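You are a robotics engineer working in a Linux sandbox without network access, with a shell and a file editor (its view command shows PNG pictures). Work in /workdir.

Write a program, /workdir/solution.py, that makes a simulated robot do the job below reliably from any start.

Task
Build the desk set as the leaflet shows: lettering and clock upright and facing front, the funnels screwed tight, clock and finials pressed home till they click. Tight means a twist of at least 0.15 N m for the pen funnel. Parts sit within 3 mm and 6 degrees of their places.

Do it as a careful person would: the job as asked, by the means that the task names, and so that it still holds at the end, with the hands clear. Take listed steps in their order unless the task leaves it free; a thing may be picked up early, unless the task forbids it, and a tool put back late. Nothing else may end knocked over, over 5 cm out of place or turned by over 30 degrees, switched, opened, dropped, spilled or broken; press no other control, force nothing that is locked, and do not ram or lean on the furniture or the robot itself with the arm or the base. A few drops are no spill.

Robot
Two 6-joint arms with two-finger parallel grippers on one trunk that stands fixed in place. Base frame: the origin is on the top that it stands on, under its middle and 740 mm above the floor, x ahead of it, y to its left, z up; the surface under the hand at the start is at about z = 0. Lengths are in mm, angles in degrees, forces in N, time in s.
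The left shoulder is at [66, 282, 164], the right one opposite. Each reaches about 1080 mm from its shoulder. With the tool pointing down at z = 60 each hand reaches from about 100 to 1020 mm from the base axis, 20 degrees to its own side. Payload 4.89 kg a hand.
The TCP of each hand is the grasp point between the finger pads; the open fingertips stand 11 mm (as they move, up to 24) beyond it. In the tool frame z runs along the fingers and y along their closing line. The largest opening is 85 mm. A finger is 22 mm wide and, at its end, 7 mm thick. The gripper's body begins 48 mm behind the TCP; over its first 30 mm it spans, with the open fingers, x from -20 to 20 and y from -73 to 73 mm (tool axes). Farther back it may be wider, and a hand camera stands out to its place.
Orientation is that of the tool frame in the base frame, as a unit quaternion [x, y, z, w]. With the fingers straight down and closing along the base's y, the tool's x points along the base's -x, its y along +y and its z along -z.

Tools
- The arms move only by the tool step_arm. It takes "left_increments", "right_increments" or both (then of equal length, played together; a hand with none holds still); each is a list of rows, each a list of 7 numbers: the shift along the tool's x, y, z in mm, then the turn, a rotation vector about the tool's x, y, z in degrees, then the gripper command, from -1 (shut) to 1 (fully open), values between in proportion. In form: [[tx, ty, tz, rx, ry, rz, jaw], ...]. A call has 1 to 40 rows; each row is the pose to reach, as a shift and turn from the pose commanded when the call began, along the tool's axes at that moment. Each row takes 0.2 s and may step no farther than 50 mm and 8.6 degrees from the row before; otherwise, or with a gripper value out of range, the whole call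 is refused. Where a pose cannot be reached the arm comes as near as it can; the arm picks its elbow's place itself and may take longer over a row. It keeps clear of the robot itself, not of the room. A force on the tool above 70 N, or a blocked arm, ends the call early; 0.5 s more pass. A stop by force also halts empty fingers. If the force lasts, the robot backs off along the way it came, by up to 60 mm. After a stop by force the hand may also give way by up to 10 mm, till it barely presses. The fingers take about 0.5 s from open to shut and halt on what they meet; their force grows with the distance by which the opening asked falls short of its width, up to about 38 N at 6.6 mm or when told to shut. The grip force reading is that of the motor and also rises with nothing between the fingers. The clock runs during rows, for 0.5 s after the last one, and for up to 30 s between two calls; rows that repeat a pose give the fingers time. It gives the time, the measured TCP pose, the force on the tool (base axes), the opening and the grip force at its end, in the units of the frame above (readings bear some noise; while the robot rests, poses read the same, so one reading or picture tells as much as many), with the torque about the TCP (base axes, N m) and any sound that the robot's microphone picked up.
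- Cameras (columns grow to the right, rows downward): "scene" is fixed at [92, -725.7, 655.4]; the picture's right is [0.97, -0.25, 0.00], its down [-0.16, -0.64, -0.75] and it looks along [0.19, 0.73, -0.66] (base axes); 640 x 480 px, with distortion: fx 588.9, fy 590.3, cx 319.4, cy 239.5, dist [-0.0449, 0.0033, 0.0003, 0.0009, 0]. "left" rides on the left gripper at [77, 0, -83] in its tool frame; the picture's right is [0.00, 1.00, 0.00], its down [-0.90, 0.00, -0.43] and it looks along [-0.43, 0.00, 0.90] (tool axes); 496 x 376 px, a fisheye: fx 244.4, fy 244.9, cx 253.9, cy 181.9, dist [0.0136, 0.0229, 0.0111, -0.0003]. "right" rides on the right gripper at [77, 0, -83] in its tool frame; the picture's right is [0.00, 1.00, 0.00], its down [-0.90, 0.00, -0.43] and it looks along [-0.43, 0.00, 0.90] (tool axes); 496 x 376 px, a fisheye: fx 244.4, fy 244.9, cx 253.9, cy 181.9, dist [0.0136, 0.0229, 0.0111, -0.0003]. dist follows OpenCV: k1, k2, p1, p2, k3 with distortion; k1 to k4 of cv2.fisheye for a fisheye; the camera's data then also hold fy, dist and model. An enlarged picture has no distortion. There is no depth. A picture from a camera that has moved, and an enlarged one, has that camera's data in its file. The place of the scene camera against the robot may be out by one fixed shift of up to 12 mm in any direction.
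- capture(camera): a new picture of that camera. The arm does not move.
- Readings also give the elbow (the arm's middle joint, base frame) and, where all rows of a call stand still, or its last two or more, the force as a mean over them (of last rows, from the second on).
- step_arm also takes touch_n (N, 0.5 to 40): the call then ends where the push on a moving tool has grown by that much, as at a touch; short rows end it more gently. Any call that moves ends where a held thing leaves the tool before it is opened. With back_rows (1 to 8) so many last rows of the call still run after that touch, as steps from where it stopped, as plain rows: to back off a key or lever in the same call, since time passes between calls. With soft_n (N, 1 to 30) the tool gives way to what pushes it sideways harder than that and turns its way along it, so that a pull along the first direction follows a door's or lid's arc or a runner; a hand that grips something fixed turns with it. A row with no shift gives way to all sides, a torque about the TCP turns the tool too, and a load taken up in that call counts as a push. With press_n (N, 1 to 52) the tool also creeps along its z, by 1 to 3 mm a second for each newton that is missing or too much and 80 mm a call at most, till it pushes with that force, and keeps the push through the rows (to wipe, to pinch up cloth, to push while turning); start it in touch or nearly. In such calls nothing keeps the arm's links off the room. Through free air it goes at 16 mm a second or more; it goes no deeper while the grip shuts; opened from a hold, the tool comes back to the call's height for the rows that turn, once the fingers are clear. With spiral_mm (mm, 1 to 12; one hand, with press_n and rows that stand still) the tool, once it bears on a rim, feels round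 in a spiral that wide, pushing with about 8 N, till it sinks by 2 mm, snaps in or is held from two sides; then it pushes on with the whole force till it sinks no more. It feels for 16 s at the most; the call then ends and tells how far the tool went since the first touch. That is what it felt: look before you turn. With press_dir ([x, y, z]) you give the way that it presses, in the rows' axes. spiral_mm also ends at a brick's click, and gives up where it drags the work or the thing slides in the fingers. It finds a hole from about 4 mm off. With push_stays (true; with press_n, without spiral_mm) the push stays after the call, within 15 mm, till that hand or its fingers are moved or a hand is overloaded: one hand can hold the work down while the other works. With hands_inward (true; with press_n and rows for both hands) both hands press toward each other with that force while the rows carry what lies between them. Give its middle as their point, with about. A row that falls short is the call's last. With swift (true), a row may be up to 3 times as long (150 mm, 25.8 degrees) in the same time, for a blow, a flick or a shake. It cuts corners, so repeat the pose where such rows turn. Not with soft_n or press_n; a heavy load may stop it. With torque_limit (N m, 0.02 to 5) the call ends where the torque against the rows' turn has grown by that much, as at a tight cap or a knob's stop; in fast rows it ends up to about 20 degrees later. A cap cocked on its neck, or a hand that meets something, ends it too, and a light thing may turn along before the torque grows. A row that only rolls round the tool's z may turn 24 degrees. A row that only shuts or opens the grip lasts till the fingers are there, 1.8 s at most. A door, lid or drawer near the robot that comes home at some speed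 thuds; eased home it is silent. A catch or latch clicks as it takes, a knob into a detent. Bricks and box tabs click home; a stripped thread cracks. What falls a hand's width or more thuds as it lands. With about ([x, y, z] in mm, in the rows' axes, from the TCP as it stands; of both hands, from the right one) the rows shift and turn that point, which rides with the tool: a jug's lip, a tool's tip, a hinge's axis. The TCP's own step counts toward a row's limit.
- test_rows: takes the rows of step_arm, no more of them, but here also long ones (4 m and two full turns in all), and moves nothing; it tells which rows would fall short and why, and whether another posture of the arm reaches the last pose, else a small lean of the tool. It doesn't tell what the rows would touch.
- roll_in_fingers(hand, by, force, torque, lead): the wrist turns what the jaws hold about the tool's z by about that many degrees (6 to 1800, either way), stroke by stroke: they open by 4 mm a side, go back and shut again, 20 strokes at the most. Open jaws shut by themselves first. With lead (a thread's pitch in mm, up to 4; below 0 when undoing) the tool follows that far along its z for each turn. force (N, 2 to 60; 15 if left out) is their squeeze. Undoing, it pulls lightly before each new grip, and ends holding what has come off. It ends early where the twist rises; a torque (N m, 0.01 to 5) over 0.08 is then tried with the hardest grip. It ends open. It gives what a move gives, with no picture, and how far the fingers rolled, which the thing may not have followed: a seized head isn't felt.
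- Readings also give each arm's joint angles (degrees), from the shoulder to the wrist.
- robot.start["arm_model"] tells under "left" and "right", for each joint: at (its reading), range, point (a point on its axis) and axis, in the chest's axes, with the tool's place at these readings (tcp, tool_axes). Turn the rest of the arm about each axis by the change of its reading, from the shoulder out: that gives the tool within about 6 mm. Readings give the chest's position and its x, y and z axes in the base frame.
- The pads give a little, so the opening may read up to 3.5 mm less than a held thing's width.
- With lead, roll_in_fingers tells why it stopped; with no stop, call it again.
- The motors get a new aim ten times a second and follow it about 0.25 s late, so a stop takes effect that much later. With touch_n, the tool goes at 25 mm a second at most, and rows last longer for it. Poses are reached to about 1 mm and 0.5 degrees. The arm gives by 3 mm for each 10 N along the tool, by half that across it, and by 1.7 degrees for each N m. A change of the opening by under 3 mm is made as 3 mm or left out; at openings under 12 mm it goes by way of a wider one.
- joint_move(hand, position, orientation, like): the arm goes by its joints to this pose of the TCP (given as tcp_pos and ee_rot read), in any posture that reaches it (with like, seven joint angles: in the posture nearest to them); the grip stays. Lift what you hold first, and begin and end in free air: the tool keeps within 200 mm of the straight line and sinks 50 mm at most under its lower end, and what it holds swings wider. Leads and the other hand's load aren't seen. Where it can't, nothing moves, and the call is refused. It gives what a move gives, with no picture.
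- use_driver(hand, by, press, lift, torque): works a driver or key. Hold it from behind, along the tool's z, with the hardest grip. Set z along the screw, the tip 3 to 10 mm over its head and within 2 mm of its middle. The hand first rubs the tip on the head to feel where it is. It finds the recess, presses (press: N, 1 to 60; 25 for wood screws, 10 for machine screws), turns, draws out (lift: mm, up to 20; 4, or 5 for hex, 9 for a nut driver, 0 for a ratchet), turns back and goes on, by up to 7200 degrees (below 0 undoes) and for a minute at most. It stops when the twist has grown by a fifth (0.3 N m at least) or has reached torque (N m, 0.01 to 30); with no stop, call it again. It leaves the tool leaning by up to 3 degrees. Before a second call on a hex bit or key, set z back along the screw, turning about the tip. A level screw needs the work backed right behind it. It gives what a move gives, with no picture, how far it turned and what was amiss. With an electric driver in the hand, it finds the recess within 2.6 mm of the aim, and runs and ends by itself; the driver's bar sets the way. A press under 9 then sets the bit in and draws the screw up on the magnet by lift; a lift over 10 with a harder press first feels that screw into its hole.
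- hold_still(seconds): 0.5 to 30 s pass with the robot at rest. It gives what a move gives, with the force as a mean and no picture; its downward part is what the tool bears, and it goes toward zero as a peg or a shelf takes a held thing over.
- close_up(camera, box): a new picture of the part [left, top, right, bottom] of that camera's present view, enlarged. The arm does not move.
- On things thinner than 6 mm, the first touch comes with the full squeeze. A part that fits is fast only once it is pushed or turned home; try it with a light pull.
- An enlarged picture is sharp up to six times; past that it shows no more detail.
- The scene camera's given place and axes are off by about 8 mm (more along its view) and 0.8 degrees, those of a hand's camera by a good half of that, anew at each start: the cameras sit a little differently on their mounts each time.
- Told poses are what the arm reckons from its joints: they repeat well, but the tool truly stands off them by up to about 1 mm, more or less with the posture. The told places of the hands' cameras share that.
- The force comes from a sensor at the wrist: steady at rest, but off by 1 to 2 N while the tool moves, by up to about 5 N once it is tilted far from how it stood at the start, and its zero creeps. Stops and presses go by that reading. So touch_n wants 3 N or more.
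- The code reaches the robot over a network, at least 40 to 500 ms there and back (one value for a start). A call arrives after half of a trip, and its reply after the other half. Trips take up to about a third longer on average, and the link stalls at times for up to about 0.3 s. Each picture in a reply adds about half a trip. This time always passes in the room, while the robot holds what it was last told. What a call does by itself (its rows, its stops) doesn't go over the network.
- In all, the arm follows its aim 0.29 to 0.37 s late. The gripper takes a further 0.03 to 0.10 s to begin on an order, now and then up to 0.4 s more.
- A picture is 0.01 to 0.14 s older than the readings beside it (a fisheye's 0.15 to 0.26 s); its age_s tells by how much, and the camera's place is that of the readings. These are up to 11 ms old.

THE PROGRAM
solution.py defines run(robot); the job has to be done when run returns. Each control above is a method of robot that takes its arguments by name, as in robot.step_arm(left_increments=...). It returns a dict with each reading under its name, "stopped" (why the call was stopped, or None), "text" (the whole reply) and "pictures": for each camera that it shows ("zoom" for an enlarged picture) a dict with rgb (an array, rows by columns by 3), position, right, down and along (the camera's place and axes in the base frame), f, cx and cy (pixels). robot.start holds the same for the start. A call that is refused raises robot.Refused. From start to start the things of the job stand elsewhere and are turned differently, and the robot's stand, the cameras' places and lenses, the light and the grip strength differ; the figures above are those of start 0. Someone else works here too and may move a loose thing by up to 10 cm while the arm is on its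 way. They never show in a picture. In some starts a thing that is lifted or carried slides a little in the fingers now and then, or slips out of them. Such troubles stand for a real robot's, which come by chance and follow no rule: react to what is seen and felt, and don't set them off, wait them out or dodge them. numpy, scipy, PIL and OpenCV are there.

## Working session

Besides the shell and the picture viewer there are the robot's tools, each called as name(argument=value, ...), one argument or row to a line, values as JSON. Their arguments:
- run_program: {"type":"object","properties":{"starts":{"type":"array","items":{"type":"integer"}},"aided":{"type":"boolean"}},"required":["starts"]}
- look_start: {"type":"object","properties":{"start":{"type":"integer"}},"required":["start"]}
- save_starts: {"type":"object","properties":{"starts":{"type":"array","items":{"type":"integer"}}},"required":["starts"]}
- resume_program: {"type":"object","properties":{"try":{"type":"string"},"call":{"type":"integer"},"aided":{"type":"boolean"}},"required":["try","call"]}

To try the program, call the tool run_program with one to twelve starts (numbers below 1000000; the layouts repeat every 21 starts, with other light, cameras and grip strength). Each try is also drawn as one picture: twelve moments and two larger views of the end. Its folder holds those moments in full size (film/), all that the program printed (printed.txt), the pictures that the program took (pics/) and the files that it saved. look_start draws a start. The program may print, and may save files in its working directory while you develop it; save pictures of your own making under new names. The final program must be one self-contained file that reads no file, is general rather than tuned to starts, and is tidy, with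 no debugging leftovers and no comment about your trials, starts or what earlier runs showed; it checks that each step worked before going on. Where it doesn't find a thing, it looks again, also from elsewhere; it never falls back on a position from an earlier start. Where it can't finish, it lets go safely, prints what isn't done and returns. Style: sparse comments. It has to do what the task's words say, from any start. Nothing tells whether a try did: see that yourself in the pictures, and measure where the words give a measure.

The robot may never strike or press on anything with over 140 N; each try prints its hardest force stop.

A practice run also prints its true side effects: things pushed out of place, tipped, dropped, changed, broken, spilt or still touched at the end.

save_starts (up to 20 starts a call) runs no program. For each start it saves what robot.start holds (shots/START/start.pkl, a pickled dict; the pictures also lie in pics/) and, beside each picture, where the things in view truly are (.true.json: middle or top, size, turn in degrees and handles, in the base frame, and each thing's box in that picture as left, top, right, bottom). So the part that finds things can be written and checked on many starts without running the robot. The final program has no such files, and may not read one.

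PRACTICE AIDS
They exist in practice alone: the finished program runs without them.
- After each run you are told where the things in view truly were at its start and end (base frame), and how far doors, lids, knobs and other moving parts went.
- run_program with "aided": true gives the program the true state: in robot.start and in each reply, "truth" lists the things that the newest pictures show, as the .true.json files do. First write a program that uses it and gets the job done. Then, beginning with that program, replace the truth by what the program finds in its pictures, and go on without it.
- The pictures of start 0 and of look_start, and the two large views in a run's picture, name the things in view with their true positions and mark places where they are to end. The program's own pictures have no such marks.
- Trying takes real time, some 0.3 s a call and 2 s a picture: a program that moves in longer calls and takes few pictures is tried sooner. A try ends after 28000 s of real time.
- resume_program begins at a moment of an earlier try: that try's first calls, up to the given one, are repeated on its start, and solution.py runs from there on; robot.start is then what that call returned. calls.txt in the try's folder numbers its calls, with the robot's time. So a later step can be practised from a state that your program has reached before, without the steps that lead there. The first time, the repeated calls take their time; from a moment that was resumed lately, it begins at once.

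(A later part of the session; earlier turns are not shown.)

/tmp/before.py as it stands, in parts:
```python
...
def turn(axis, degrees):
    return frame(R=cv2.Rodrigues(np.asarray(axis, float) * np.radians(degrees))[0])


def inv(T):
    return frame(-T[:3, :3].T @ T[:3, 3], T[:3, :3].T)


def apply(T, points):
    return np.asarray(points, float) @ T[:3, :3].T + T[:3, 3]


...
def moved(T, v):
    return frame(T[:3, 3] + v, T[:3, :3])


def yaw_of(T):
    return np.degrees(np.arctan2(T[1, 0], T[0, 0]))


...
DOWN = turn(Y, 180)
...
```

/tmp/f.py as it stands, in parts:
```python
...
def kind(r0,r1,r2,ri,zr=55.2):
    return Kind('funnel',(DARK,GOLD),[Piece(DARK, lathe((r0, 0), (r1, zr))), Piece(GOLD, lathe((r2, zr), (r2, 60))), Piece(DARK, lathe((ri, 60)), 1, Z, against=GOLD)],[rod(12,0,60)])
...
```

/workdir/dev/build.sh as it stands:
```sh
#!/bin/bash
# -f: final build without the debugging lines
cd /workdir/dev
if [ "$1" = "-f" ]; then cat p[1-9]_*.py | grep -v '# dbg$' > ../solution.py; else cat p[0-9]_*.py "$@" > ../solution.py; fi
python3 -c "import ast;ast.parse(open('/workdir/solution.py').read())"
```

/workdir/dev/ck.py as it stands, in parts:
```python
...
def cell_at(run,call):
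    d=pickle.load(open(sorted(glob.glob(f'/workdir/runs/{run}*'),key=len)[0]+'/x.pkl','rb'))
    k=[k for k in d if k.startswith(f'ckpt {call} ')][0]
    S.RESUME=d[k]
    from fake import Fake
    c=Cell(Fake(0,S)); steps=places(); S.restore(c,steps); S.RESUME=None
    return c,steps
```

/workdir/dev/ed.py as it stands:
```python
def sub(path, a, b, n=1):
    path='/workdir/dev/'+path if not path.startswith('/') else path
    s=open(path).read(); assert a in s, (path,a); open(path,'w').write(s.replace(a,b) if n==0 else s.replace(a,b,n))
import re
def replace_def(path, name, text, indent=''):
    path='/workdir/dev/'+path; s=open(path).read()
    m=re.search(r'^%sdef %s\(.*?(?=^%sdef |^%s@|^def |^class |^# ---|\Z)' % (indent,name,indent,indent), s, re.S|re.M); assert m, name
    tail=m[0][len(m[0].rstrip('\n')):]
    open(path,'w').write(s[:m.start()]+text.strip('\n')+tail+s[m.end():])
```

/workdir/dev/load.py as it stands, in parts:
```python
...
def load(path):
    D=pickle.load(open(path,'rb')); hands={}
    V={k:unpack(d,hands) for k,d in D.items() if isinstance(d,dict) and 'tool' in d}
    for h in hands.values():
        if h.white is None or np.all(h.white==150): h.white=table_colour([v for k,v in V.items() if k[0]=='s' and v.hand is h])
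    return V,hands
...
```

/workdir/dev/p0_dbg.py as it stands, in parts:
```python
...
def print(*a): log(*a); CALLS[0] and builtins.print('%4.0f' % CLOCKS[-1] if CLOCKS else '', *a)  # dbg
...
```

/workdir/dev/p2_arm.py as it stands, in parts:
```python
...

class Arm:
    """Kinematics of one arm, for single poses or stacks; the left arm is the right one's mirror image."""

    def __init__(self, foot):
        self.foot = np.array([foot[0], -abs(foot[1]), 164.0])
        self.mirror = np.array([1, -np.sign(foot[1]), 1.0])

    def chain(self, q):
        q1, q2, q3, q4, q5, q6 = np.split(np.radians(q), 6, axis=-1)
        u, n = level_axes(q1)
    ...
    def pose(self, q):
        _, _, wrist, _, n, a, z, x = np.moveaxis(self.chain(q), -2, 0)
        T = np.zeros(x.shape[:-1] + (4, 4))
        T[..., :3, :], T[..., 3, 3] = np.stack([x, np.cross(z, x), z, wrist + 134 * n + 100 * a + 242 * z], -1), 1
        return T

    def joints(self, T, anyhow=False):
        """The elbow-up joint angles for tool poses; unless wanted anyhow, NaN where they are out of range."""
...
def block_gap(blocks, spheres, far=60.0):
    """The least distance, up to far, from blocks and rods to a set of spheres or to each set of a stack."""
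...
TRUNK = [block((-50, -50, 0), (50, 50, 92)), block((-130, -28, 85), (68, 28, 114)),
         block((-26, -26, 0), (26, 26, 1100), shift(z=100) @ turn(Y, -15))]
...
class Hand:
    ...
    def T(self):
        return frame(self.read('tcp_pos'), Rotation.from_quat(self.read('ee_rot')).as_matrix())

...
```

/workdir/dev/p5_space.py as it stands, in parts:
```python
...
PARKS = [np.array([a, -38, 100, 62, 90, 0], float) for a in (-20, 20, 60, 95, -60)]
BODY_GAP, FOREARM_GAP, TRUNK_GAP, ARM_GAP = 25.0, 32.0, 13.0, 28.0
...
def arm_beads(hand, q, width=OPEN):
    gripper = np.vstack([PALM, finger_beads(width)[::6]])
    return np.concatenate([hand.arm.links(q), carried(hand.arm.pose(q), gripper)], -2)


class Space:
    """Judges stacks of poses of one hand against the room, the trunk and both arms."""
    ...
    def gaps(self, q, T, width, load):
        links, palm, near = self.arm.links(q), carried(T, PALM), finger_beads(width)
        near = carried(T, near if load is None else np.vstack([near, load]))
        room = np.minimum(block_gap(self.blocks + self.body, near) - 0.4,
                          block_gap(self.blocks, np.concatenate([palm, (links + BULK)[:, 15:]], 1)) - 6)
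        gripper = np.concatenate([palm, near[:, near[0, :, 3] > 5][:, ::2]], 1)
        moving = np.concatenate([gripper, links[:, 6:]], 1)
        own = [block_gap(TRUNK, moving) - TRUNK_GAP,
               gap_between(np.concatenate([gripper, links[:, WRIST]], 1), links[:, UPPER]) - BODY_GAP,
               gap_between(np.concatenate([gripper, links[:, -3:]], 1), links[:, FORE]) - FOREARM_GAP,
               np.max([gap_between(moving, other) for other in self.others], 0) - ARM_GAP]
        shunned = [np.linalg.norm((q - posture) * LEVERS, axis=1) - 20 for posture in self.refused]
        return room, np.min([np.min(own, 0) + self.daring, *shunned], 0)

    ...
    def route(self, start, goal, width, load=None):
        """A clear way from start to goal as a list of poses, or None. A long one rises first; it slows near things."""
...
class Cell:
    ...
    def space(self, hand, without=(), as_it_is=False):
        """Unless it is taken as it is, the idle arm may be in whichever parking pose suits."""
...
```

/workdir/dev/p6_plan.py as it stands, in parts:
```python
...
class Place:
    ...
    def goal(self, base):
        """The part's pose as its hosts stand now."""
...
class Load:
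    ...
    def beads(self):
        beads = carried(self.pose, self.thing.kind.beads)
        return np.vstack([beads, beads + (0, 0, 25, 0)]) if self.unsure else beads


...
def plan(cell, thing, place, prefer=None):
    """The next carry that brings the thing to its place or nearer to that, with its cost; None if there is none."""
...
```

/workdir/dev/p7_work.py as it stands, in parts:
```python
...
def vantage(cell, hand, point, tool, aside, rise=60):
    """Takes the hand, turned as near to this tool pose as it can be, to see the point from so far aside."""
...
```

```bash
cd /workdir; grep -H -A1 "  balk " runs/0[4-6]*/log.txt | grep -v "^--" | grep -v start98 | cut -c1-200 | head -40; ls runs/060_start98 runs/060_start98/film; grep -n "right\|Trying" runs/060_start98/log.txt | head -40 | cut -c1-160
```

```text
runs/045_start45/log.txt: 211     balk right [-24.2, -47.7, 151.9, 104.2, 90.4, -79.2] [-20.3, -38.5, 100.2, 61.9, 89.8, -0.5] 85.0 85.0 gap 222.2 (np.int64(21), np.int64(21)) trunk 60.0
runs/045_start45/log.txt- 211     balks right [-24.3, -49.7, 145.8, 96.1, 90.4, -79.3] row 2 (row 2: the arm would meet the robot's body; short by 44.0 mm and 0.0 degrees)
runs/046_start23/log.txt: 297     balk left [44.8, 35.8, 49.4, 43.7, 67.7, 53.0] [64.3, 23.1, 109.2, 82.4, 116.6, 159.0] 0.0 44.8 gap 60.2 (np.int64(70), np.int64(34)) trunk 60.0
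runs/046_start23/log.txt- 297     balks left [46.9, 36.8, 49.6, 42.9, 67.1, 55.7] row 19 (row 19: the arm would meet the other arm; short by 26.0 mm and 3.0 degrees)
runs/046_start25/log.txt: 352     balk left [33.7, 5.0, 88.8, 68.0, 75.5, 18.5] [71.7, 36.5, 90.6, 69.6, 129.9, 106.7] 0.0 66.3 gap 33.3 (np.int64(82), np.int64(34)) trunk 60.0
runs/046_start25/log.txt- 352     balks left [32.9, 2.4, 89.7, 67.9, 76.3, 17.5] row 5 (row 5: the arm would meet the other arm; short by 18.0 mm and 2.0 degrees)
runs/046_start25/log.txt: 358     balk left [33.7, 5.2, 88.8, 67.9, 75.5, 18.5] [71.7, 36.5, 90.6, 69.6, 129.9, 106.7] 0.0 66.3 gap 33.6 (np.int64(82), np.int64(34)) trunk 60.0
runs/046_start25/log.txt- 358     balks left [32.9, 2.5, 85.0, 63.0, 76.3, 17.4] row 1 (row 1: the arm would meet the other arm; short by 46.0 mm and 2.0 degrees)
runs/046_start25/log.txt: 366     balk left [22.0, -32.8, 95.1, 66.6, 90.3, 7.5] [71.8, 36.5, 90.6, 69.6, 129.9, 106.7] 0.0 66.3 gap 19.7 (np.int64(8), np.int64(47)) trunk 60.0
runs/046_start25/log.txt- 366     balks left [20.5, -36.7, 98.8, 63.0, 90.1, 1.7] row 14 (row 14: the arm would meet the other arm; short by 43.0 mm and 5.0 degrees)
runs/048_start45/log.txt: 243     balk right [-25.1, -48.3, 152.8, 104.8, 90.1, -80.4] [-19.5, -37.8, 99.9, 62.2, 90.2, 0.6] 48.0 61.2 gap 222.5 (np.int64(21), np.int64(21)) trunk 60.0
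runs/048_start45/log.txt- 243     balks right [-24.9, -48.7, 151.9, 103.6, 90.0, -80.2] row 2 (row 2: the arm would meet the robot's body; short by 7.0 mm and 0.0 degrees)
runs/049_start44/log.txt: 346     balk left [41.7, 38.7, 46.1, 34.7, 71.2, 57.5] [64.6, 22.6, 109.8, 82.9, 117.3, 159.2] 0.0 44.9 gap 40.8 (np.int64(67), np.int64(37)) trunk 60.0
runs/049_start44/log.txt- 346     balks left [44.8, 39.2, 47.0, 36.1, 69.6, 59.5] row 19 (row 19: the arm would meet the other arm; short by 38.0 mm and 1.0 degrees)
runs/049_start46/log.txt: 328     balk left [33.8, 4.9, 89.2, 68.5, 75.6, 19.0] [71.7, 36.5, 90.6, 69.7, 130.2, 106.6] 0.0 66.4 gap 33.6 (np.int64(82), np.int64(34)) trunk 60.0
runs/049_start46/log.txt- 328     balks left [33.0, 2.7, 89.8, 68.1, 76.2, 17.9] row 5 (row 5: the arm would meet the other arm; short by 16.0 mm and 2.0 degrees)
runs/049_start46/log.txt: 334     balk left [33.8, 5.0, 89.1, 68.4, 75.6, 19.0] [71.7, 36.5, 90.7, 69.7, 130.2, 106.6] 0.0 66.4 gap 33.7 (np.int64(82), np.int64(34)) trunk 60.0
runs/049_start46/log.txt- 334     balks left [33.3, 3.1, 84.8, 63.4, 76.1, 18.3] row 1 (row 1: the arm would meet the other arm; short by 43.0 mm and 1.0 degrees)
runs/049_start46/log.txt: 343     balk left [22.0, -31.8, 94.2, 66.9, 90.2, 8.3] [71.7, 36.5, 90.7, 69.7, 130.2, 106.6] 0.0 66.4 gap 20.6 (np.int64(8), np.int64(47)) trunk 60.0
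runs/049_start46/log.txt- 343     balks left [22.1, -32.3, 94.7, 66.4, 90.3, 7.7] row 13 (row 13: the arm would meet the other arm; short by 7.0 mm and 1.0 degrees)
runs/049_start47/log.txt: 555     balk left [71.3, 41.9, 71.6, 113.4, 90.0, -23.8] [60.5, -37.6, 99.9, 62.1, 90.2, 0.4] 32.1 84.9 gap 37.7 (np.int64(60), np.int64(4)) trunk 49.8
runs/049_start47/log.txt- 555     balks left [71.4, 42.2, 71.7, 114.0, 89.9, -22.1] row 5 (row 5: the arm would meet the robot's body; short by 4.0 mm and 2.0 degrees)
runs/050_start67/log.txt: 320     balk left [35.8, 10.5, 84.4, 59.2, 71.2, 23.5] [71.7, 37.1, 89.9, 68.7, 130.2, 106.9] 0.0 66.4 gap 23.4 (np.int64(70), np.int64(33)) trunk 60.0
runs/050_start67/log.txt- 320     balks left [35.3, 8.8, 85.4, 58.5, 71.7, 23.5] row 5 (row 5: the arm would meet the other arm; short by 14.0 mm and 0.0 degrees)
runs/050_start67/log.txt: 322     balk left [35.8, 10.7, 84.3, 59.1, 71.3, 23.5] [71.7, 37.1, 89.9, 68.7, 130.2, 106.9] 0.0 66.4 gap 24.2 (np.int64(70), np.int64(33)) trunk 60.0
runs/050_start67/log.txt- 322     balks left [33.8, 4.6, 88.4, 57.1, 72.0, 22.3] row 1 (row 1: the arm would meet the other arm; short by 44.0 mm and 1.0 degrees)
runs/050_start67/log.txt: 323     balk left [35.8, 10.7, 84.3, 59.1, 71.3, 23.5] [71.7, 37.1, 89.9, 68.7, 130.2, 106.9] 0.0 66.4 gap 24.2 (np.int64(70), np.int64(33)) trunk 60.0
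runs/050_start67/log.txt- 323     balks left [33.8, 4.7, 88.3, 57.0, 72.0, 22.2] row 1 (row 1: the arm would meet the other arm; short by 44.0 mm and 1.0 degrees)
runs/050_start67/log.txt: 325     balk left [35.8, 10.7, 84.3, 59.1, 71.3, 23.5] [71.7, 37.1, 89.9, 68.7, 130.2, 106.9] 0.0 66.4 gap 24.2 (np.int64(70), np.int64(33)) trunk 60.0
runs/050_start67/log.txt- 325     balks left [33.8, 4.7, 88.3, 57.0, 72.0, 22.2] row 1 (row 1: the arm would meet the other arm; short by 44.0 mm and 1.0 degrees)
runs/050_start67/log.txt: 326     balk left [35.8, 10.7, 84.3, 59.1, 71.3, 23.5] [71.7, 37.1, 89.9, 68.7, 130.2, 106.9] 0.0 66.4 gap 24.2 (np.int64(70), np.int64(33)) trunk 60.0
runs/050_start67/log.txt- 326     balks left [33.8, 4.7, 88.3, 57.0, 72.0, 22.2] row 1 (row 1: the arm would meet the other arm; short by 44.0 mm and 1.0 degrees)
runs/050_start67/log.txt: 328     balk left [35.8, 10.7, 84.3, 59.1, 71.3, 23.5] [71.7, 37.1, 89.9, 68.7, 130.2, 106.9] 0.0 66.4 gap 24.2 (np.int64(70), np.int64(33)) trunk 60.0
runs/050_start67/log.txt- 328     balks left [33.8, 4.7, 88.3, 57.0, 72.0, 22.2] row 1 (row 1: the arm would meet the other arm; short by 44.0 mm and 1.0 degrees)
runs/050_start67/log.txt: 330     balk left [35.8, 10.7, 84.3, 59.1, 71.3, 23.5] [71.7, 37.1, 89.9, 68.7, 130.2, 106.9] 0.0 66.4 gap 24.2 (np.int64(70), np.int64(33)) trunk 60.0
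runs/050_start67/log.txt- 330     balks left [33.8, 4.7, 88.3, 57.0, 72.0, 22.2] row 1 (row 1: the arm would meet the other arm; short by 44.0 mm and 1.0 degrees)
runs/050_start67/log.txt: 331     balk left [35.8, 10.7, 84.3, 59.1, 71.3, 23.5] [71.7, 37.1, 89.9, 68.7, 130.2, 106.9] 0.0 66.4 gap 24.2 (np.int64(70), np.int64(33)) trunk 60.0
runs/050_start67/log.txt- 331     balks left [33.8, 4.7, 88.3, 57.0, 72.0, 22.2] row 1 (row 1: the arm would meet the other arm; short by 44.0 mm and 1.0 degrees)
runs/050_start67/log.txt: 333     balk left [35.8, 10.7, 84.3, 59.1, 71.3, 23.5] [71.7, 37.1, 89.9, 68.7, 130.2, 106.9] 0.0 66.4 gap 24.2 (np.int64(70), np.int64(33)) trunk 60.0
runs/050_start67/log.txt- 333     balks left [33.8, 4.7, 88.3, 57.0, 72.0, 22.2] row 1 (row 1: the arm would meet the other arm; short by 44.0 mm and 1.0 degrees)
runs/060_start98:
calls.txt
film
film.png
log.txt
pics
printed.txt
solution.py
x.pkl

runs/060_start98/film:
00_0s.png
01_44s.png
02_89s.png
03_158s.png
04_223s.png
05_340s.png
06_562s.png
07_778s.png
08_1016s.png
09_1211s.png
10_1460s.png
11_1658s.png
2: 124 lens right 6 [ 3.08 -3.08  5.88 -0.06 -0.16  0.05] [ 159.54 -127.99    0.69] -81.53869802296293
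16: 210   examined clock case right [1.0] [ 1.63  0.38 -0.39]
19: 210 clock case right tilt 0 to place
31: 251     reply the right tool went since the first touch [-1.6, -0.2, -9.9]
32: 251   slid stopped in row 8 (right hand): it sank and bears again, or is held from two sides; the commanded pose is now the measured one True short -1.07 [-
35: 270   examined clock right [0.0] [-3.2   3.03  1.21]
36: 270 Trying again: the clock is not where it was.
52: 457   examined clock right [1.0] [0.92 0.5  1.03]
54: 457 clock right tilt 57 to place
212: 919   examined rosette right [0.96, 0.96, 0.96, 0.96] [ 0.44 -0.47  2.42]
214: 919 rosette right tilt 0 to place
219: 940 Trying again: the rosette slipped.
264:1114   examined funnel right [0.97] [0.65 0.62 1.38]
266:1114 funnel right tilt 0 to place
285:1297   examined funnel right [0.48, 0.48, 0.17, 0.12] [0.67 0.25 1.05]
287:1297 funnel right tilt 55 to [ 416. -212.    0.]
350:1628     reply right hand out of reach, approached as far as the arm can row 9 (row 9: the arm would meet the robot's body; short by 7.0 mm and 2.0 degrees)
351:1628     balk right [-57.5, -87.9, 98.4, 10.6, 90.4, -101.3] [-18.9, -37.3, 99.3, 61.9, 90.4, 1.1] 85.3 17.3 gap 147.9 (np.int64(42), np.int64(21)) trunk -6
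352:1628     balks right [65.7, -33.5, 117.2, 83.6, 90.0, 23.7] row 9 (row 9: the arm would meet the robot's body; short by 7.0 mm and 2.0 degrees)
353:1629     reply right hand out of reach, approached as far as the arm can row 1 (row 1: the arm would meet the robot's body; short by 7.0 mm and 1.0 degrees)
354:1629     balk right [-64.9, -86.0, 95.8, 9.9, 90.5, -105.6] [-18.9, -37.3, 99.3, 61.9, 90.4, 1.1] 85.3 17.3 gap 133.2 (np.int64(21), np.int64(12)) trunk -80
355:1629     balks right [59.1, -32.7, 113.8, 80.9, 89.9, 19.0] row 1 (row 1: the arm would meet the robot's body; short by 7.0 mm and 1.0 degrees)
356:1630     reply right hand out of reach, approached as far as the arm can row 1 (row 1: the arm would meet the robot's body; short by 16.0 mm and 7.0 degrees
357:1630     balk right [-64.9, -86.0, 95.8, 9.9, 90.4, -105.6] [-18.9, -37.3, 99.3, 61.9, 90.4, 1.1] 85.3 17.3 gap 133.2 (np.int64(21), np.int64(12)) trunk -80
358:1630     balks right [58.6, -32.4, 115.7, 82.9, 89.9, 24.9] row 1 (row 1: the arm would meet the robot's body; short by 16.0 mm and 7.0 degrees)
359:1630 Trying again: the right hand was stopped on its way: right hand out of reach, approached as far as the arm can.
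360:1632     reply right hand out of reach, approached as far as the arm can row 1 (row 1: the arm would meet the robot's body; short by 7.0 mm and 6.0 degrees)
361:1632     balk right [-64.9, -86.0, 95.8, 9.9, 90.4, -105.6] [-18.9, -37.3, 99.3, 61.9, 90.4, 1.1] 85.3 17.3 gap 133.2 (np.int64(21), np.int64(12)) trunk -80
362:1632     balks right [59.2, -32.2, 113.9, 79.4, 90.3, 24.4] row 1 (row 1: the arm would meet the robot's body; short by 7.0 mm and 6.0 degrees)
363:1633     reply right hand out of reach, approached as far as the arm can row 1 (row 1: the arm would meet the robot's body; short by 44.0 mm and 2.0 degrees
364:1633     balk right [-64.9, -86.0, 95.8, 9.9, 90.4, -105.6] [-18.9, -37.3, 99.3, 61.9, 90.4, 1.1] 85.3 17.3 gap 133.2 (np.int64(21), np.int64(12)) trunk -80
365:1633     balks right [55.2, -32.4, 119.1, 86.4, 89.9, 16.9] row 1 (row 1: the arm would meet the robot's body; short by 44.0 mm and 2.0 degrees)
366:1635     reply right hand out of reach, approached as far as the arm can row 7 (row 7: the arm would meet the robot's body; short by 37.0 mm and 8.0 degrees
367:1635     balk right [-62.5, -75.8, 92.7, 15.7, 83.4, -75.3] [-18.9, -37.3, 99.3, 61.8, 90.4, 1.1] 85.3 17.3 gap 127.1 (np.int64(21), np.int64(14)) trunk -81
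368:1635     balks right [48.8, -36.9, 112.5, 80.5, 90.8, 43.3] row 7 (row 7: the arm would meet the robot's body; short by 37.0 mm and 8.0 degrees)
369:1635 Trying again: the right hand was stopped on its way: right hand out of reach, approached as far as the arm can.
370:1636     reply right hand out of reach, approached as far as the arm can row 1 (row 1: the arm would meet the robot's body; short by 40.0 mm and 4.0 degrees
371:1636     balk right [-62.5, -75.8, 92.8, 15.7, 83.4, -75.3] [-18.9, -37.3, 99.3, 61.9, 90.4, 1.1] 85.3 17.3 gap 127.1 (np.int64(21), np.int64(14)) trunk -81
372:1636     balks right [48.3, -35.0, 111.0, 79.3, 90.6, 37.4] row 1 (row 1: the arm would meet the robot's body; short by 40.0 mm and 4.0 degrees)
373:1638     reply right hand out of reach, approached as far as the arm can row 1 (row 1: the arm would meet the robot's body; short by 44.0 mm and 6.0 degrees
```

```bash
cd /workdir; sed -n 260,300p runs/060_start98/log.txt | cut -c1-200; cat dev/ck.py; cat > /tmp/a.py <<'E'
import pickle, numpy as np
from PIL import Image
ims=[Image.open(f'runs/060_start98/film/{n}').resize((640,480)) for n in ('08_1016s.png','09_1211s.png','10_1460s.png','11_1658s.png')]
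o=Image.new('RGB',(1280,960))
for k,i in enumerate(ims): o.paste(i,(640*(k%2),480*(k//2)))
o.save('/tmp/o.png')
E
python3 /tmp/a.py
```

```text
1088   above [ 0.34 -0.26  0.5  -0.08  0.06 -0.01] push 0.6
1092   slid None False short 0.90 [ 0.31 -0.07 -0.9   0.33  0.01 -0.01] F [-1.7  1.4  6.7] 
1096   verify rosette [-0.03  0.4   0.53 -0.12  0.21 -0.42] share 0.97 cover 0.67
1096 ckpt 512 funnel
1114   examined funnel right [0.97] [0.65 0.62 1.38]
1114   at [ 429.29 -389.08   41.98] axis [0.01 0.   1.  ] yaw 5.8 True
1114 funnel right tilt 0 to place
1125   pre-grasp [-0.52  0.    0.24 -0.01  0.01 -1.34]
1130   feel  left 0.17 off [ 0.48 -0.02 -0.18  0.23 -0.04  0.04] F [0.1 1.1 0.3] snap
1131   width 23.5 44.0 F [0.2 1.4 0.6]
1134 ckpt 526 held funnel
1140   base [-0.85  0.65  0.63  0.    0.01 -0.37] share 0.71
1142   load [-1.15 -0.23 -0.57  0.02  0.14  0.  ] shares [0.63 0.63 8.  ] 23.5
1142   base [ 0.47 -0.18  0.06  0.   -0.   -0.03] share 0.65
1145   above [ 0.32 -0.62 -0.06  0.02 -0.36  0.35] push 0.0
1146   above [-0.16  0.48  0.13  0.3   0.27 -0.16] push 1.0
1150   slid None False short 4.87 [ 0.11 -0.83 -4.87  0.24  0.18 -0.16] F [ 1.5 -0.4  8.5] 
1211     reply fingers rolled 930.0
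1211     reply strokes 6
1211   roll None [-0.3  -0.67 -2.87  0.37  0.73 29.84] 34.7
1258     reply fingers rolled 483.0
1258     reply strokes 5
1258   roll the twist at the wrist rose to the torque asked for [ -1.    -1.08  -1.27   0.03   1.22 -27.75] 34.7
1262   verify funnel [ 0.16  0.07  0.39  0.42 -0.19  0.04] share 0.72 cover 0.6
1262 ckpt 540 funnel
1297   examined funnel right [0.48, 0.48, 0.17, 0.12] [0.67 0.25 1.05]
1297   at [ 419.96 -349.26   23.56] axis [ 0.96 -0.29  0.04] yaw 162.8 True
1297 funnel right tilt 55 to [ 416. -212.    0.]
1325   pre-grasp [ 0.6  -0.11 -0.15  0.06 -0.37 -0.  ]
1330   feel  left 0.32 off [ 0.35 -0.1  -0.32 -0.13 -0.1   0.02] F [1.9 1.2 1.5] 
1332   width 22.8 43.2 F [2.  1.2 2.3]
1334 ckpt 560 held funnel
1347   load [-0.44 -0.14  0.49 -0.02 -0.05 -0.01] shares [ 0.75  0.66 15.  ] 22.8
1352   feel  left 0.94 off [ 0.87  0.03 -0.39  0.08  0.15  0.22] F [1.9 0.7 3.4] 
1355 ckpt 568 funnel
1369   examined funnel left [0.87] [ 0.6   0.68 -0.84]
1369   at [ 416.51 -211.3    29.41] axis [ 0. -0.  1.] yaw -38.3 True
1369 funnel left tilt 0 to place
1372   pre-grasp [-0.05  0.06 -0.24  0.04  0.22  0.74]
1377   feel  left -0.07 off [ 0.11 -0.4   0.07  0.05  0.01  0.1 ] F [-0.4  0.1 -0.3] 
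1379   width 23.1 44.2 F [-0.4 -0.1  0.7]
from why import *
import pickle,glob
def cell_at(run,call):
    d=pickle.load(open(sorted(glob.glob(f'/workdir/runs/{run}*'),key=len)[0]+'/x.pkl','rb'))
    k=[k for k in d if k.startswith(f'ckpt {call} ')][0]
    S.RESUME=d[k]
    from fake import Fake
    c=Cell(Fake(0,S)); steps=places(); S.restore(c,steps); S.RESUME=None
    return c,steps
```

View /tmp/o.png

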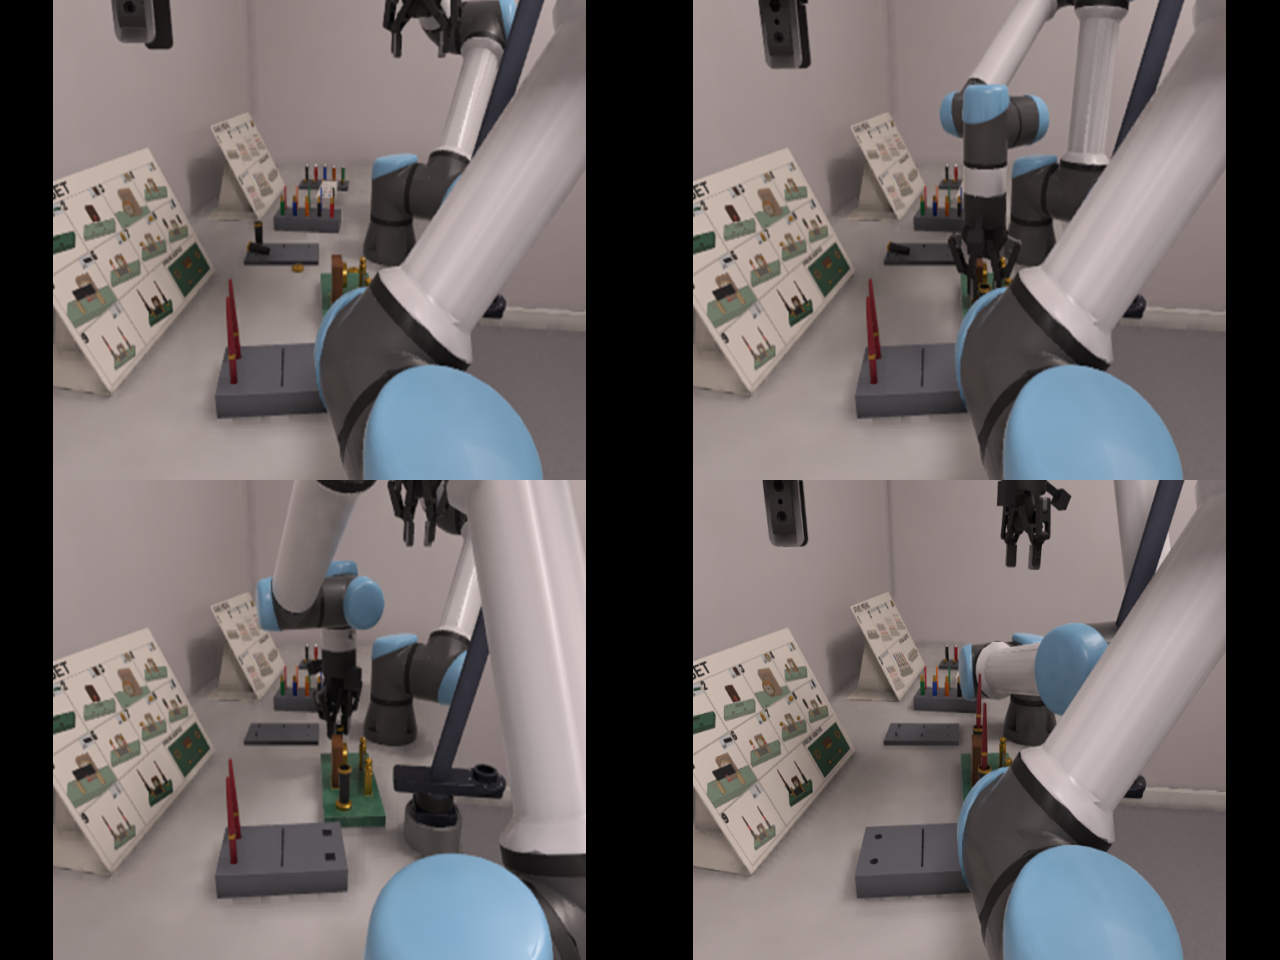

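```bash
cd /workdir; cat > dev/t98.py <<'E'
from ck import *
import itertools
d=pickle.load(open('/workdir/runs/060_start98/x.pkl','rb'))
ks=[k for k in d if not k.startswith('ckpt')][-16:]
c,steps=cell_at('060_start98',632)
L,R=c.hands
for k in ks:
    v=d[k]; h=L if v['name']=='left' else R
    print(k,v['name'],h.arm.joints(v['tool']).round(0), v['tool'][:3,3].round())
def radial(q):
    q=np.radians(q); return 425*np.sin(q[...,1])+392*np.sin(q[...,1]+q[...,2])+100*np.cos(q[...,1]+q[...,2]-q[...,3])
orig=S.search
def spy(qa,qb,joined):
    st=orig(qa,qb,joined)
    if st is not None:
        f=np.concatenate([np.linspace(a,b,50) for a,b in zip(st,st[1:])])
        print('    search',len(st),'min r %.0f'%radial(f).min())
    else: print('    search none')
    return st
S.search=spy
for k in ks[-10:]:
    v=d[k]
    if v['name']!='left': continue
    q=L.arm.joints(v['tool'])
    sp=Space(c,R,c.space(R).blocks,[arm_beads(L,q,20)])
    for a,b in itertools.permutations(range(4),2):
        print(k,a,b,end=' ')
        w=sp.route(R.arm.pose(PARKS[a]),R.arm.pose(PARKS[b]),85)
        print(w and len(w))
E
timeout 500 ./py dev/t98.py 2>&1 | grep -v " [0-9]*$" | head -70; sed -n 592,648p runs/060_start98/calls.txt | awk '{printf "%s:%s:%s ",$1,$2,substr($4,1,4)}'
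```

```text
 178 funnel pre left [ 50.  37.  77. 114.  90.  12.] [ 417. -212.  101.]
 179 funnel seat left [ 65.  33.  78. 111.  90.  13.] [ 235. -270.  136.]
 180 funnel near left [ 66.  25.  92. 117.  90.  15.] [ 190. -212.  130.]
 181 funnel done left [ 66.  26.  93. 119.  90. -13.] [ 190. -212.  117.]
 182 pen left [ 39.   1. 108. 110.  90. -40.] [350.  16. 216.]
 183 pen left [ 32.  -9. 117. 108.  90. -47.] [334.  93. 216.]
 184 pen pre left [ 31.  -7. 119. 111.  89. -48.] [337.  93. 195.]
 185 pen seat left [ 67.   5.  99. 104.  90. -44.] [ 138. -106.  250.]
 186 pen near left [ 61.  -4. 109. 105.  90. -50.] [164. -38. 244.]
 187 pen done left [ 61.  -3. 111. 108.  90. -50.] [163. -39. 226.]
 188 pen left [ 32.  -5. 114. 110.  90. -31.] [357.  75. 216.]
 189 pen left [ 26. -16. 123. 107.  90. -38.] [322. 144. 216.]
 190 pen pre left [ 27. -14. 125. 110.  91.  98.] [322. 141. 195.]
 191 pen seat left [ 60.  19.  82. 101.  90.  84.] [ 257. -186.  249.]
 192 pen near left [ 66.  20.  81. 101.  90.  90.] [ 190. -213.  244.]
 193 pen done left [ 66.  21.  84. 104.  90.  91.] [ 189. -212.  225.]
Traceback (most recent call last):
  File "/workdir/dev/t98.py", line 27, in <module>
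    print(k,a,b,end=' ')
    ~~~~~^^^^^^^^^^^^^^^
TypeError: print() got an unexpected keyword argument 'end'
592:1506.8:step 593:1508.6:step 594:1508.8:clos 595:1513.4:step 596:1517.0:step 597:1517.3:clos 598:1519.2:step 599:1519.5:clos 600:1523.4:step 601:1523.6:clos 602:1524.2:test 603:1525.7:step 604:1529.2:step 605:1530.9:step 606:1534.5:step 607:1538.3:step 608:1541.1:step 609:1541.4:clos 610:1543.4:step 611:1543.7:clos 612:1544.4:test 613:1546.3:step 614:1547.8:step 615:1553.2:step 616:1555.5:step 617:1557.6:step 618:1559.7:step 619:1560.0:clos 620:1563.2:step 621:1566.5:step 622:1566.8:clos 623:1568.8:step 624:1569.0:clos 625:1576.1:step 626:1579.5:step 627:1579.7:clos 628:1580.2:test 629:1581.8:step 630:1585.3:step 631:1587.0:step 632:1590.5:step 633:1593.8:step 634:1594.0:clos 635:1598.2:step 636:1601.8:step 637:1603.6:step 638:1603.8:clos 639:1604.5:test 640:1606.4:step 641:1608.0:step 642:1613.3:step 643:1615.4:step 644:1617.5:step 645:1617.8:clos 646:1623.7:step 647:1627.8:step 648:1629.1:step 
```

```bash
cd /workdir; cat > dev/t98.py <<'E'
from ck import *
import itertools, builtins
P=builtins.print
d=pickle.load(open('/workdir/runs/060_start98/x.pkl','rb'))
c,steps=cell_at('060_start98',632)
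L,R=c.hands
def radial(q):
    q=np.radians(q); return 425*np.sin(q[...,1])+392*np.sin(q[...,1]+q[...,2])+100*np.cos(q[...,1]+q[...,2]-q[...,3])
orig=S.search
def spy(qa,qb,joined):
    st=orig(qa,qb,joined)
    if st is not None:
        f=np.concatenate([np.linspace(a,b,50) for a,b in zip(st,st[1:])])
        P('    search',len(st),'min r %.0f'%radial(f).min(), np.array(st).round().tolist())
    else: P('    search none')
    return st
S.search=spy
for k in [k for k in d if k[:3] in ('190','191','193')]:
    v=d[k]
    q=L.arm.joints(v['tool'])
    sp=Space(c,R,c.space(R).blocks,[arm_beads(L,q,20)])
    for a,b in [(0,4),(4,0),(0,1),(1,0),(0,2)]:
        P(k,a,b)
        w=sp.route(R.arm.pose(PARKS[a]),R.arm.pose(PARKS[b]),85)
# the last move
sp=Space(c,R,c.space(R).blocks,[arm_beads(L,PARKS[0],20)])
class H: pass
def tr(hand,pose,width=None,then=()):
    for a in range(5):
        P('vantage from',a,R.arm.joints(pose).round()); w=sp.route(R.arm.pose(PARKS[a]),pose,85); P(w and len(w))
c.travel=tr
vantage(c,R,apply(c.base.T,(0,0,50)),c.base.T@turn(Z,90)@DOWN,90,190)
E
timeout 500 ./py dev/t98.py 2>&1 | head -70
```

```text
190 pen pre 0 4
190 pen pre 4 0
190 pen pre 0 1
190 pen pre 1 0
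190 pen pre 0 2
191 pen seat 0 4
191 pen seat 4 0
191 pen seat 0 1
    search 3 min r 184 [[-20.0, -38.0, 100.0, 62.0, 90.0, 0.0], [2.0, -29.0, 91.0, 31.0, 97.0, 65.0], [20.0, -38.0, 100.0, 62.0, 90.0, -0.0]]
191 pen seat 1 0
    search 3 min r 184 [[20.0, -38.0, 100.0, 62.0, 90.0, -0.0], [-6.0, -30.0, 92.0, 34.0, 96.0, 59.0], [-20.0, -38.0, 100.0, 62.0, 90.0, 0.0]]
191 pen seat 0 2
    search 3 min r -91 [[-20.0, -38.0, 100.0, 62.0, 90.0, 0.0], [3.0, -48.0, 67.0, 19.0, 99.0, 20.0], [60.0, -38.0, 100.0, 62.0, 90.0, -0.0]]
193 pen done 0 4
193 pen done 4 0
193 pen done 0 1
    search 4 min r 144 [[-20.0, -38.0, 100.0, 62.0, 90.0, 0.0], [7.0, -34.0, 114.0, 43.0, 115.0, -33.0], [11.0, -41.0, 98.0, 46.0, 89.0, -11.0], [20.0, -38.0, 100.0, 62.0, 90.0, -0.0]]
193 pen done 1 0
    search 3 min r -58 [[20.0, -38.0, 100.0, 62.0, 90.0, -0.0], [-11.0, -52.0, 79.0, 37.0, 92.0, -35.0], [-20.0, -38.0, 100.0, 62.0, 90.0, 0.0]]
193 pen done 0 2
    search 4 min r -97 [[-20.0, -38.0, 100.0, 62.0, 90.0, 0.0], [8.0, -52.0, 75.0, 60.0, 99.0, -12.0], [49.0, -41.0, 98.0, 49.0, 89.0, -10.0], [60.0, -38.0, 100.0, 62.0, 90.0, -0.0]]
vantage from 0 [ 47. -31. 128.  97.  90.  38.]
8
vantage from 1 [ 47. -31. 128.  97.  90.  38.]
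6
vantage from 2 [ 47. -31. 128.  97.  90.  38.]
8
vantage from 3 [ 47. -31. 128.  97.  90.  38.]
13
vantage from 4 [ 47. -31. 128.  97.  90.  38.]
12
```

```bash
cd /workdir; cp -r dev bak/dev_060; cat > /tmp/e.py <<'E'
import sys; sys.path.insert(0,'dev')
from ed import *
sub('p2_arm.py','''class Arm:
    """Kinematics''','''def outreach(q):
    """How far the wrist stands out from the shoulder's axis; near zero the arm may flip over backwards."""
    _, q2, q3, q4, _, _ = np.radians(q).T
    return 425 * np.sin(q2) + 392 * np.sin(q2 + q3) + 100 * np.cos(q2 + q3 - q4)


class Arm:
    """Kinematics''')
sub('p5_space.py','''        own = [block_gap(TRUNK, moving) - TRUNK_GAP,
''','''        own = [block_gap(TRUNK, moving) - TRUNK_GAP, outreach(q) - 67,
''')
E
python3 /tmp/e.py; dev/build.sh; timeout 500 ./py dev/t98.py 2>&1 | grep search | cut -c1-40; grep -n "Trying\|rosette\|found\|Not" runs/060_start103/log.txt | cut -c1-260 | head -30; cat runs/060_start103/printed.txt | tail -12 | cut -c1-200
```

```text
    search 3 min r 184 [[-20.0, -38.0, 1
    search 3 min r 184 [[20.0, -38.0, 10
    search 3 min r 140 [[-20.0, -38.0, 1
    search 4 min r 144 [[-20.0, -38.0, 1
    search 3 min r 164 [[20.0, -38.0, 10
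    search 4 min r 114 [[-20.0, -38.0, 1
3: 112 found [('base', 190, -120, 20), ('rack', 239, 94, 18), ('pillar', 198, 163, 51), ('pillar', 163, 118, 51), ('pen', 315, 68, 81), ('pen', 282, 25, 81), ('board', 274, -294, 6), ("neighbour's work", 320, -572, 18), ("neighbour's work", 320, 616, 18), ('le
31: 229 Trying again: the clock case does not go in.
41: 245 Trying again: the clock case slipped.
42: 274 found [('base', 190, -121, 20), ('rack', 240, 94, 18), ('pillar', 198, 163, 51), ('pillar', 163, 119, 51), ('pen', 315, 69, 81), ('pen', 283, 25, 81), ('board', 274, -295, 6), ("neighbour's work", 320, -572, 18), ("neighbour's work", 320, 616, 18), ('l
248: 901 ckpt 435 rosette
249: 909   examined rosette left [0.98] [-1.58  1.93  1.35]
251: 909 rosette left tilt 0 to place
255: 928 ckpt 448 held rosette
262: 949   verify rosette [-0.    0.07  0.14  0.15  0.05  0.14] share 0.95 cover 0.79
263: 949 ckpt 460 rosette
264: 970   examined rosette right [0.99] [-1.16  1.15  0.71]
266: 970 rosette right tilt 0 to place
270: 989 ckpt 476 held rosette
272: 998 Trying again: the rosette slipped.
285:1054   verify rosette [-0.6  -0.47  0.33 -0.06 -1.05 -0.01] share 0.93 cover 0.79
286:1054 found [('base', 189, -120, 19), ('rack', 240, 95, 18), ('pen', 315, 69, 81), ('pen', 283, 25, 81), ('board', 275, -293, 6), ("neighbour's work", 320, -568, 18), ("neighbour's work", 320, 616, 18), ('leaflet', 499, -272, 42), ('funnel', 343, -266, 41),
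287:1114 found [('base', 190, -121, 20), ('rack', 240, 95, 18), ('pen', 315, 68, 81), ('pen', 283, 25, 81), ('board', 273, -296, 6), ("neighbour's work", 320, -596, 18), ("neighbour's work", 324, 604, 18), ('leaflet', 500, -272, 42), ('funnel', 343, -266, 41),
288:1114 ckpt 556 rosette
290:1150   verify rosette [ 0.11 -0.02 -0.16  0.27  0.15  0.  ] share 0.11 cover 0.0
292:1153   verify rosette [-0.09  0.02 -0.27  0.12 -0.78  0.02] share 0.14 cover 0.0
294:1163   verify rosette [-0.03  0.18  0.53 -0.03  0.18  0.08] share 0.17 cover 0.0
295:1163 Trying again: no rosette is to be seen.
310:1219   verify rosette [ 0.01 -0.08 -0.05 -0.27 -0.99 -0.08] share 0.94 cover 0.82
311:1219 found [('base', 189, -120, 19), ('rack', 240, 95, 18), ('pen', 315, 68, 81), ('pen', 282, 25, 81), ('board', 275, -293, 6), ("neighbour's work", 320, -572, 18), ("neighbour's work", 320, 616, 18), ('leaflet', 499, -272, 42), ('funnel', 343, -266, 41),
312:1270 found [('base', 190, -121, 20), ('rack', 240, 95, 18), ('pen', 315, 68, 81), ('pen', 282, 25, 81), ('board', 274, -296, 6), ("neighbour's work", 320, -596, 18), ("neighbour's work", 324, 604, 18), ('leaflet', 500, -272, 42), ('funnel', 343, -266, 41),
313:1270 ckpt 642 rosette
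315:1303   verify rosette [ 0.24 -0.04 -0.37  0.16  0.29 -0.06] share 0.13 cover 0.0
317:1307   verify rosette [ 0.04  0.05  0.08 -0.2   0.1   0.04] share 0.15 cover 0.0
319:1316   verify rosette [-0.05  0.16  0.68  0.03 -0.01  0.07] share 0.14 cover 0.0
320:1316 Trying again: no rosette is to be seen.
 229 Trying again: the clock case does not go in.
 245 Trying again: the clock case slipped.
 998 Trying again: the rosette slipped.
1163 Trying again: no rosette is to be seen.
1316 Trying again: no rosette is to be seen.
1467 Trying again: no rosette is to be seen.
1618 Trying again: no rosette is to be seen.
1783 Trying again: no rosette is to be seen.
1948 Trying again: no rosette is to be seen.
1957 Not done: rosette, funnel, funnel, pen, pen.
```

```bash
cd /workdir; sed -n 262,274p runs/060_start103/log.txt | cut -c1-200; sed -n 474,486p runs/060_start103/calls.txt; cat > dev/t103.py <<'E'
from ck import *
import builtins
P=builtins.print
d=pickle.load(open('/workdir/runs/060_start103/x.pkl','rb'))
for k in d:
    if not k.startswith('ckpt') and 'rosette' in k:
        v=d[k]; P(k,v['name'],v['tool'][:3,3].round(), yaw_of(v['tool']).round())
c,steps=cell_at('060_start103',476)
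L,R=c.hands
th=R.held.thing
T=th.T@inv(R.held.pose); T=moved(T,25*Z); P('start',T[:3,3],R.arm.joints(T))
place=next(p for p in steps if not p.thing)
mv=plan(c,th,place)[1]
def tr(hand,pose,width=None,then=()):
    sp=Space(c,R,c.space(R).blocks,[arm_beads(L,PARKS[0],20)])
    w=sp.route(T,pose,R.held.width,R.held.beads())
    for p in w: P(p[:3,3].round(),R.arm.joints(p).round())
c.travel=tr
way=c.base.T[:3,:3]@place.way
seated=place.goal(c.base)@mv.spin@inv(R.held.pose)
vantage(c,R,place.goal(c.base)[:3,3]-place.depth*way,seated,5,apply(R.held.pose,th.kind.points)[:,2].max()+35)
E
timeout 500 ./py dev/t103.py 2>&1 | head -70; grep -c "slipped" runs/0[4-6]*/log.txt | grep -v ":0" | tr '\n' ' '; grep -h "slipped" runs/0[4-6]*/log.txt | awk '{print $5,$6}' | sort | uniq -c
```

```text
 949   verify rosette [-0.    0.07  0.14  0.15  0.05  0.14] share 0.95 cover 0.79
 949 ckpt 460 rosette
 970   examined rosette right [0.99] [-1.16  1.15  0.71]
 970   at [ 410.83 -444.71    4.45] axis [-0. -0.  1.] yaw 2.4 True
 970 rosette right tilt 0 to place
 981   pre-grasp [-0.11 -0.26 -0.2  -0.02  0.   -0.21]
 985   feel  left -0.37 off [-0.01  0.27  0.37  0.01 -0.02  0.11] F [-0.1 -0.9  0.5] 
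 987   width 30.8 44.8 F [-0.5 -0.6  0.4]
 989 ckpt 476 held rosette
 996     reply heard thud, thud
 998 Trying again: the rosette slipped.
1037   base [-0.19  1.24 -0.36 -0.   -0.   -0.55] share 0.77
1037   verify cased clock [-0.06 -0.17 -1.09 -0.38 -0.33  0.44] share 0.54 cover 0.28
474 985.2 s step_arm
475 986.9 s step_arm
476 989.3 s step_arm
477 992.9 s step_arm
478 996.5 s step_arm
479 998.0 s step_arm
480 999.4 s step_arm
481 1002.8 s step_arm
482 1006.1 s step_arm
483 1008.1 s step_arm
484 1010.9 s step_arm
485 1011.0 s close_up
486 1011.2 s close_up
110 rosette left [ 486. -361.  102.] -174.0
111 rosette left [ 411. -368.   68.] -175.0
112 rosette pre left [ 408. -366.   64.] 9.0
113 rosette seat left [  91. -185.   98.] 84.0
114 rosette near left [  99. -115.   93.] -5.0
115 rosette done left [  97. -114.   68.] -6.0
116 rosette right [ 488. -451.   69.] 176.0
117 rosette right [ 413. -446.   68.] 121.0
118 rosette pre right [ 410. -445.   64.] -57.0
144 rosette done right [ 191. -134.  240.] -81.0
169 rosette done right [ 278. -121.  131.] -81.0
170 rosette done right [ 245. -105.  131.] -151.0
171 rosette done right [305. -94.  96.] -11.0
198 rosette done right [ 192. -134.  240.] -81.0
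223 rosette done right [ 278. -121.  131.] -81.0
224 rosette done right [ 244. -105.  131.] -151.0
225 rosette done right [305. -95.  96.] -10.0
252 rosette done right [ 191. -134.  240.] -80.0
277 rosette done right [ 278. -121.  132.] -81.0
278 rosette done right [ 244. -105.  131.] -151.0
279 rosette done right [305. -94.  96.] -10.0
305 rosette done right [ 192. -134.  240.] -80.0
330 rosette done right [ 279. -122.  131.] -81.0
331 rosette done right [ 244. -105.  131.] -150.0
332 rosette done right [305. -94.  96.] -10.0
359 rosette done right [ 192. -134.  241.] -80.0
384 rosette done right [ 279. -122.  131.] -80.0
385 rosette done right [ 243. -104.  131.] -150.0
386 rosette done right [305. -94.  96.] -11.0
413 rosette done right [ 191. -134.  241.] -80.0
438 rosette done right [ 278. -121.  132.] -80.0
439 rosette done right [ 244. -105.  130.] -151.0
440 rosette done right [305. -94.  96.] -10.0
start [ 410.73 -444.96   48.9 ] [ -26.49   -4.14  143.38  139.18   89.98 -148.7 ]
[ 411. -445.   94.] [ -26.  -11.  140.  129.   90. -149.]
[ 417. -405.  111.] [ -20.  -12.  137.  125.   90. -143.]
[ 419. -364.  111.] [ -13.  -11.  137.  126.   90. -137.]
[ 416. -322.  111.] [  -6.  -10.  136.  126.   90. -131.]
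[ 408. -279.  112.] [   1.   -9.  135.  126.   90. -126.]
[ 395. -238.  112.] [   8.   -8.  134.  126.   90. -120.]
[ 377. -197.  112.] [  15.   -7.  133.  126.   90. -114.]
[ 354. -159.  112.] [  22.   -6.  133.  126.   90. -108.]
[ 326. -122.  111.] [  29.   -5.  132.  127.   90. -102.]
[298. -93. 111.] [ 35.  -4. 131. 127.  90. -97.]
[267. -66. 111.] [ 41.  -3. 130. 127.  90. -92.]
[243. -48. 110.] [ 45.  -3. 130. 127.  90. -89.]
[222. -36.  98.] [ 48.  -1. 130. 129.  90. -86.]
runs/043_start33/log.txt:1 runs/049_start48/log.txt:1 runs/052_start75/log.txt:1 runs/053_start69/log.txt:2 runs/053_start71/log.txt:1 runs/053_start73/log.txt:1 runs/057_start69/log.txt:1 runs/057_start71/log.txt:1 runs/057_start74/log.txt:2 runs/057_start79/log.txt:2 runs/058_start72/log.txt:1 runs/058_start74/log.txt:4 runs/058_start76/log.txt:1 runs/058_start79/log.txt:1 runs/059_start85/log.txt:1 runs/059_start87/log.txt:1 runs/059_start89/log.txt:1 runs/060_start100/log.txt:1 runs/060_start103/log.txt:2 runs/060_start93/log.txt:1 runs/060_start97/log.txt:2 runs/060_start98/log.txt:1 runs/060_start99/log.txt:1       2 clock case
      1 clock slipped.
      5 finial slipped.
      2 funnel slipped.
      1 pillar slipped.
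      3 rosette slipped.
     17 sign slipped.
```

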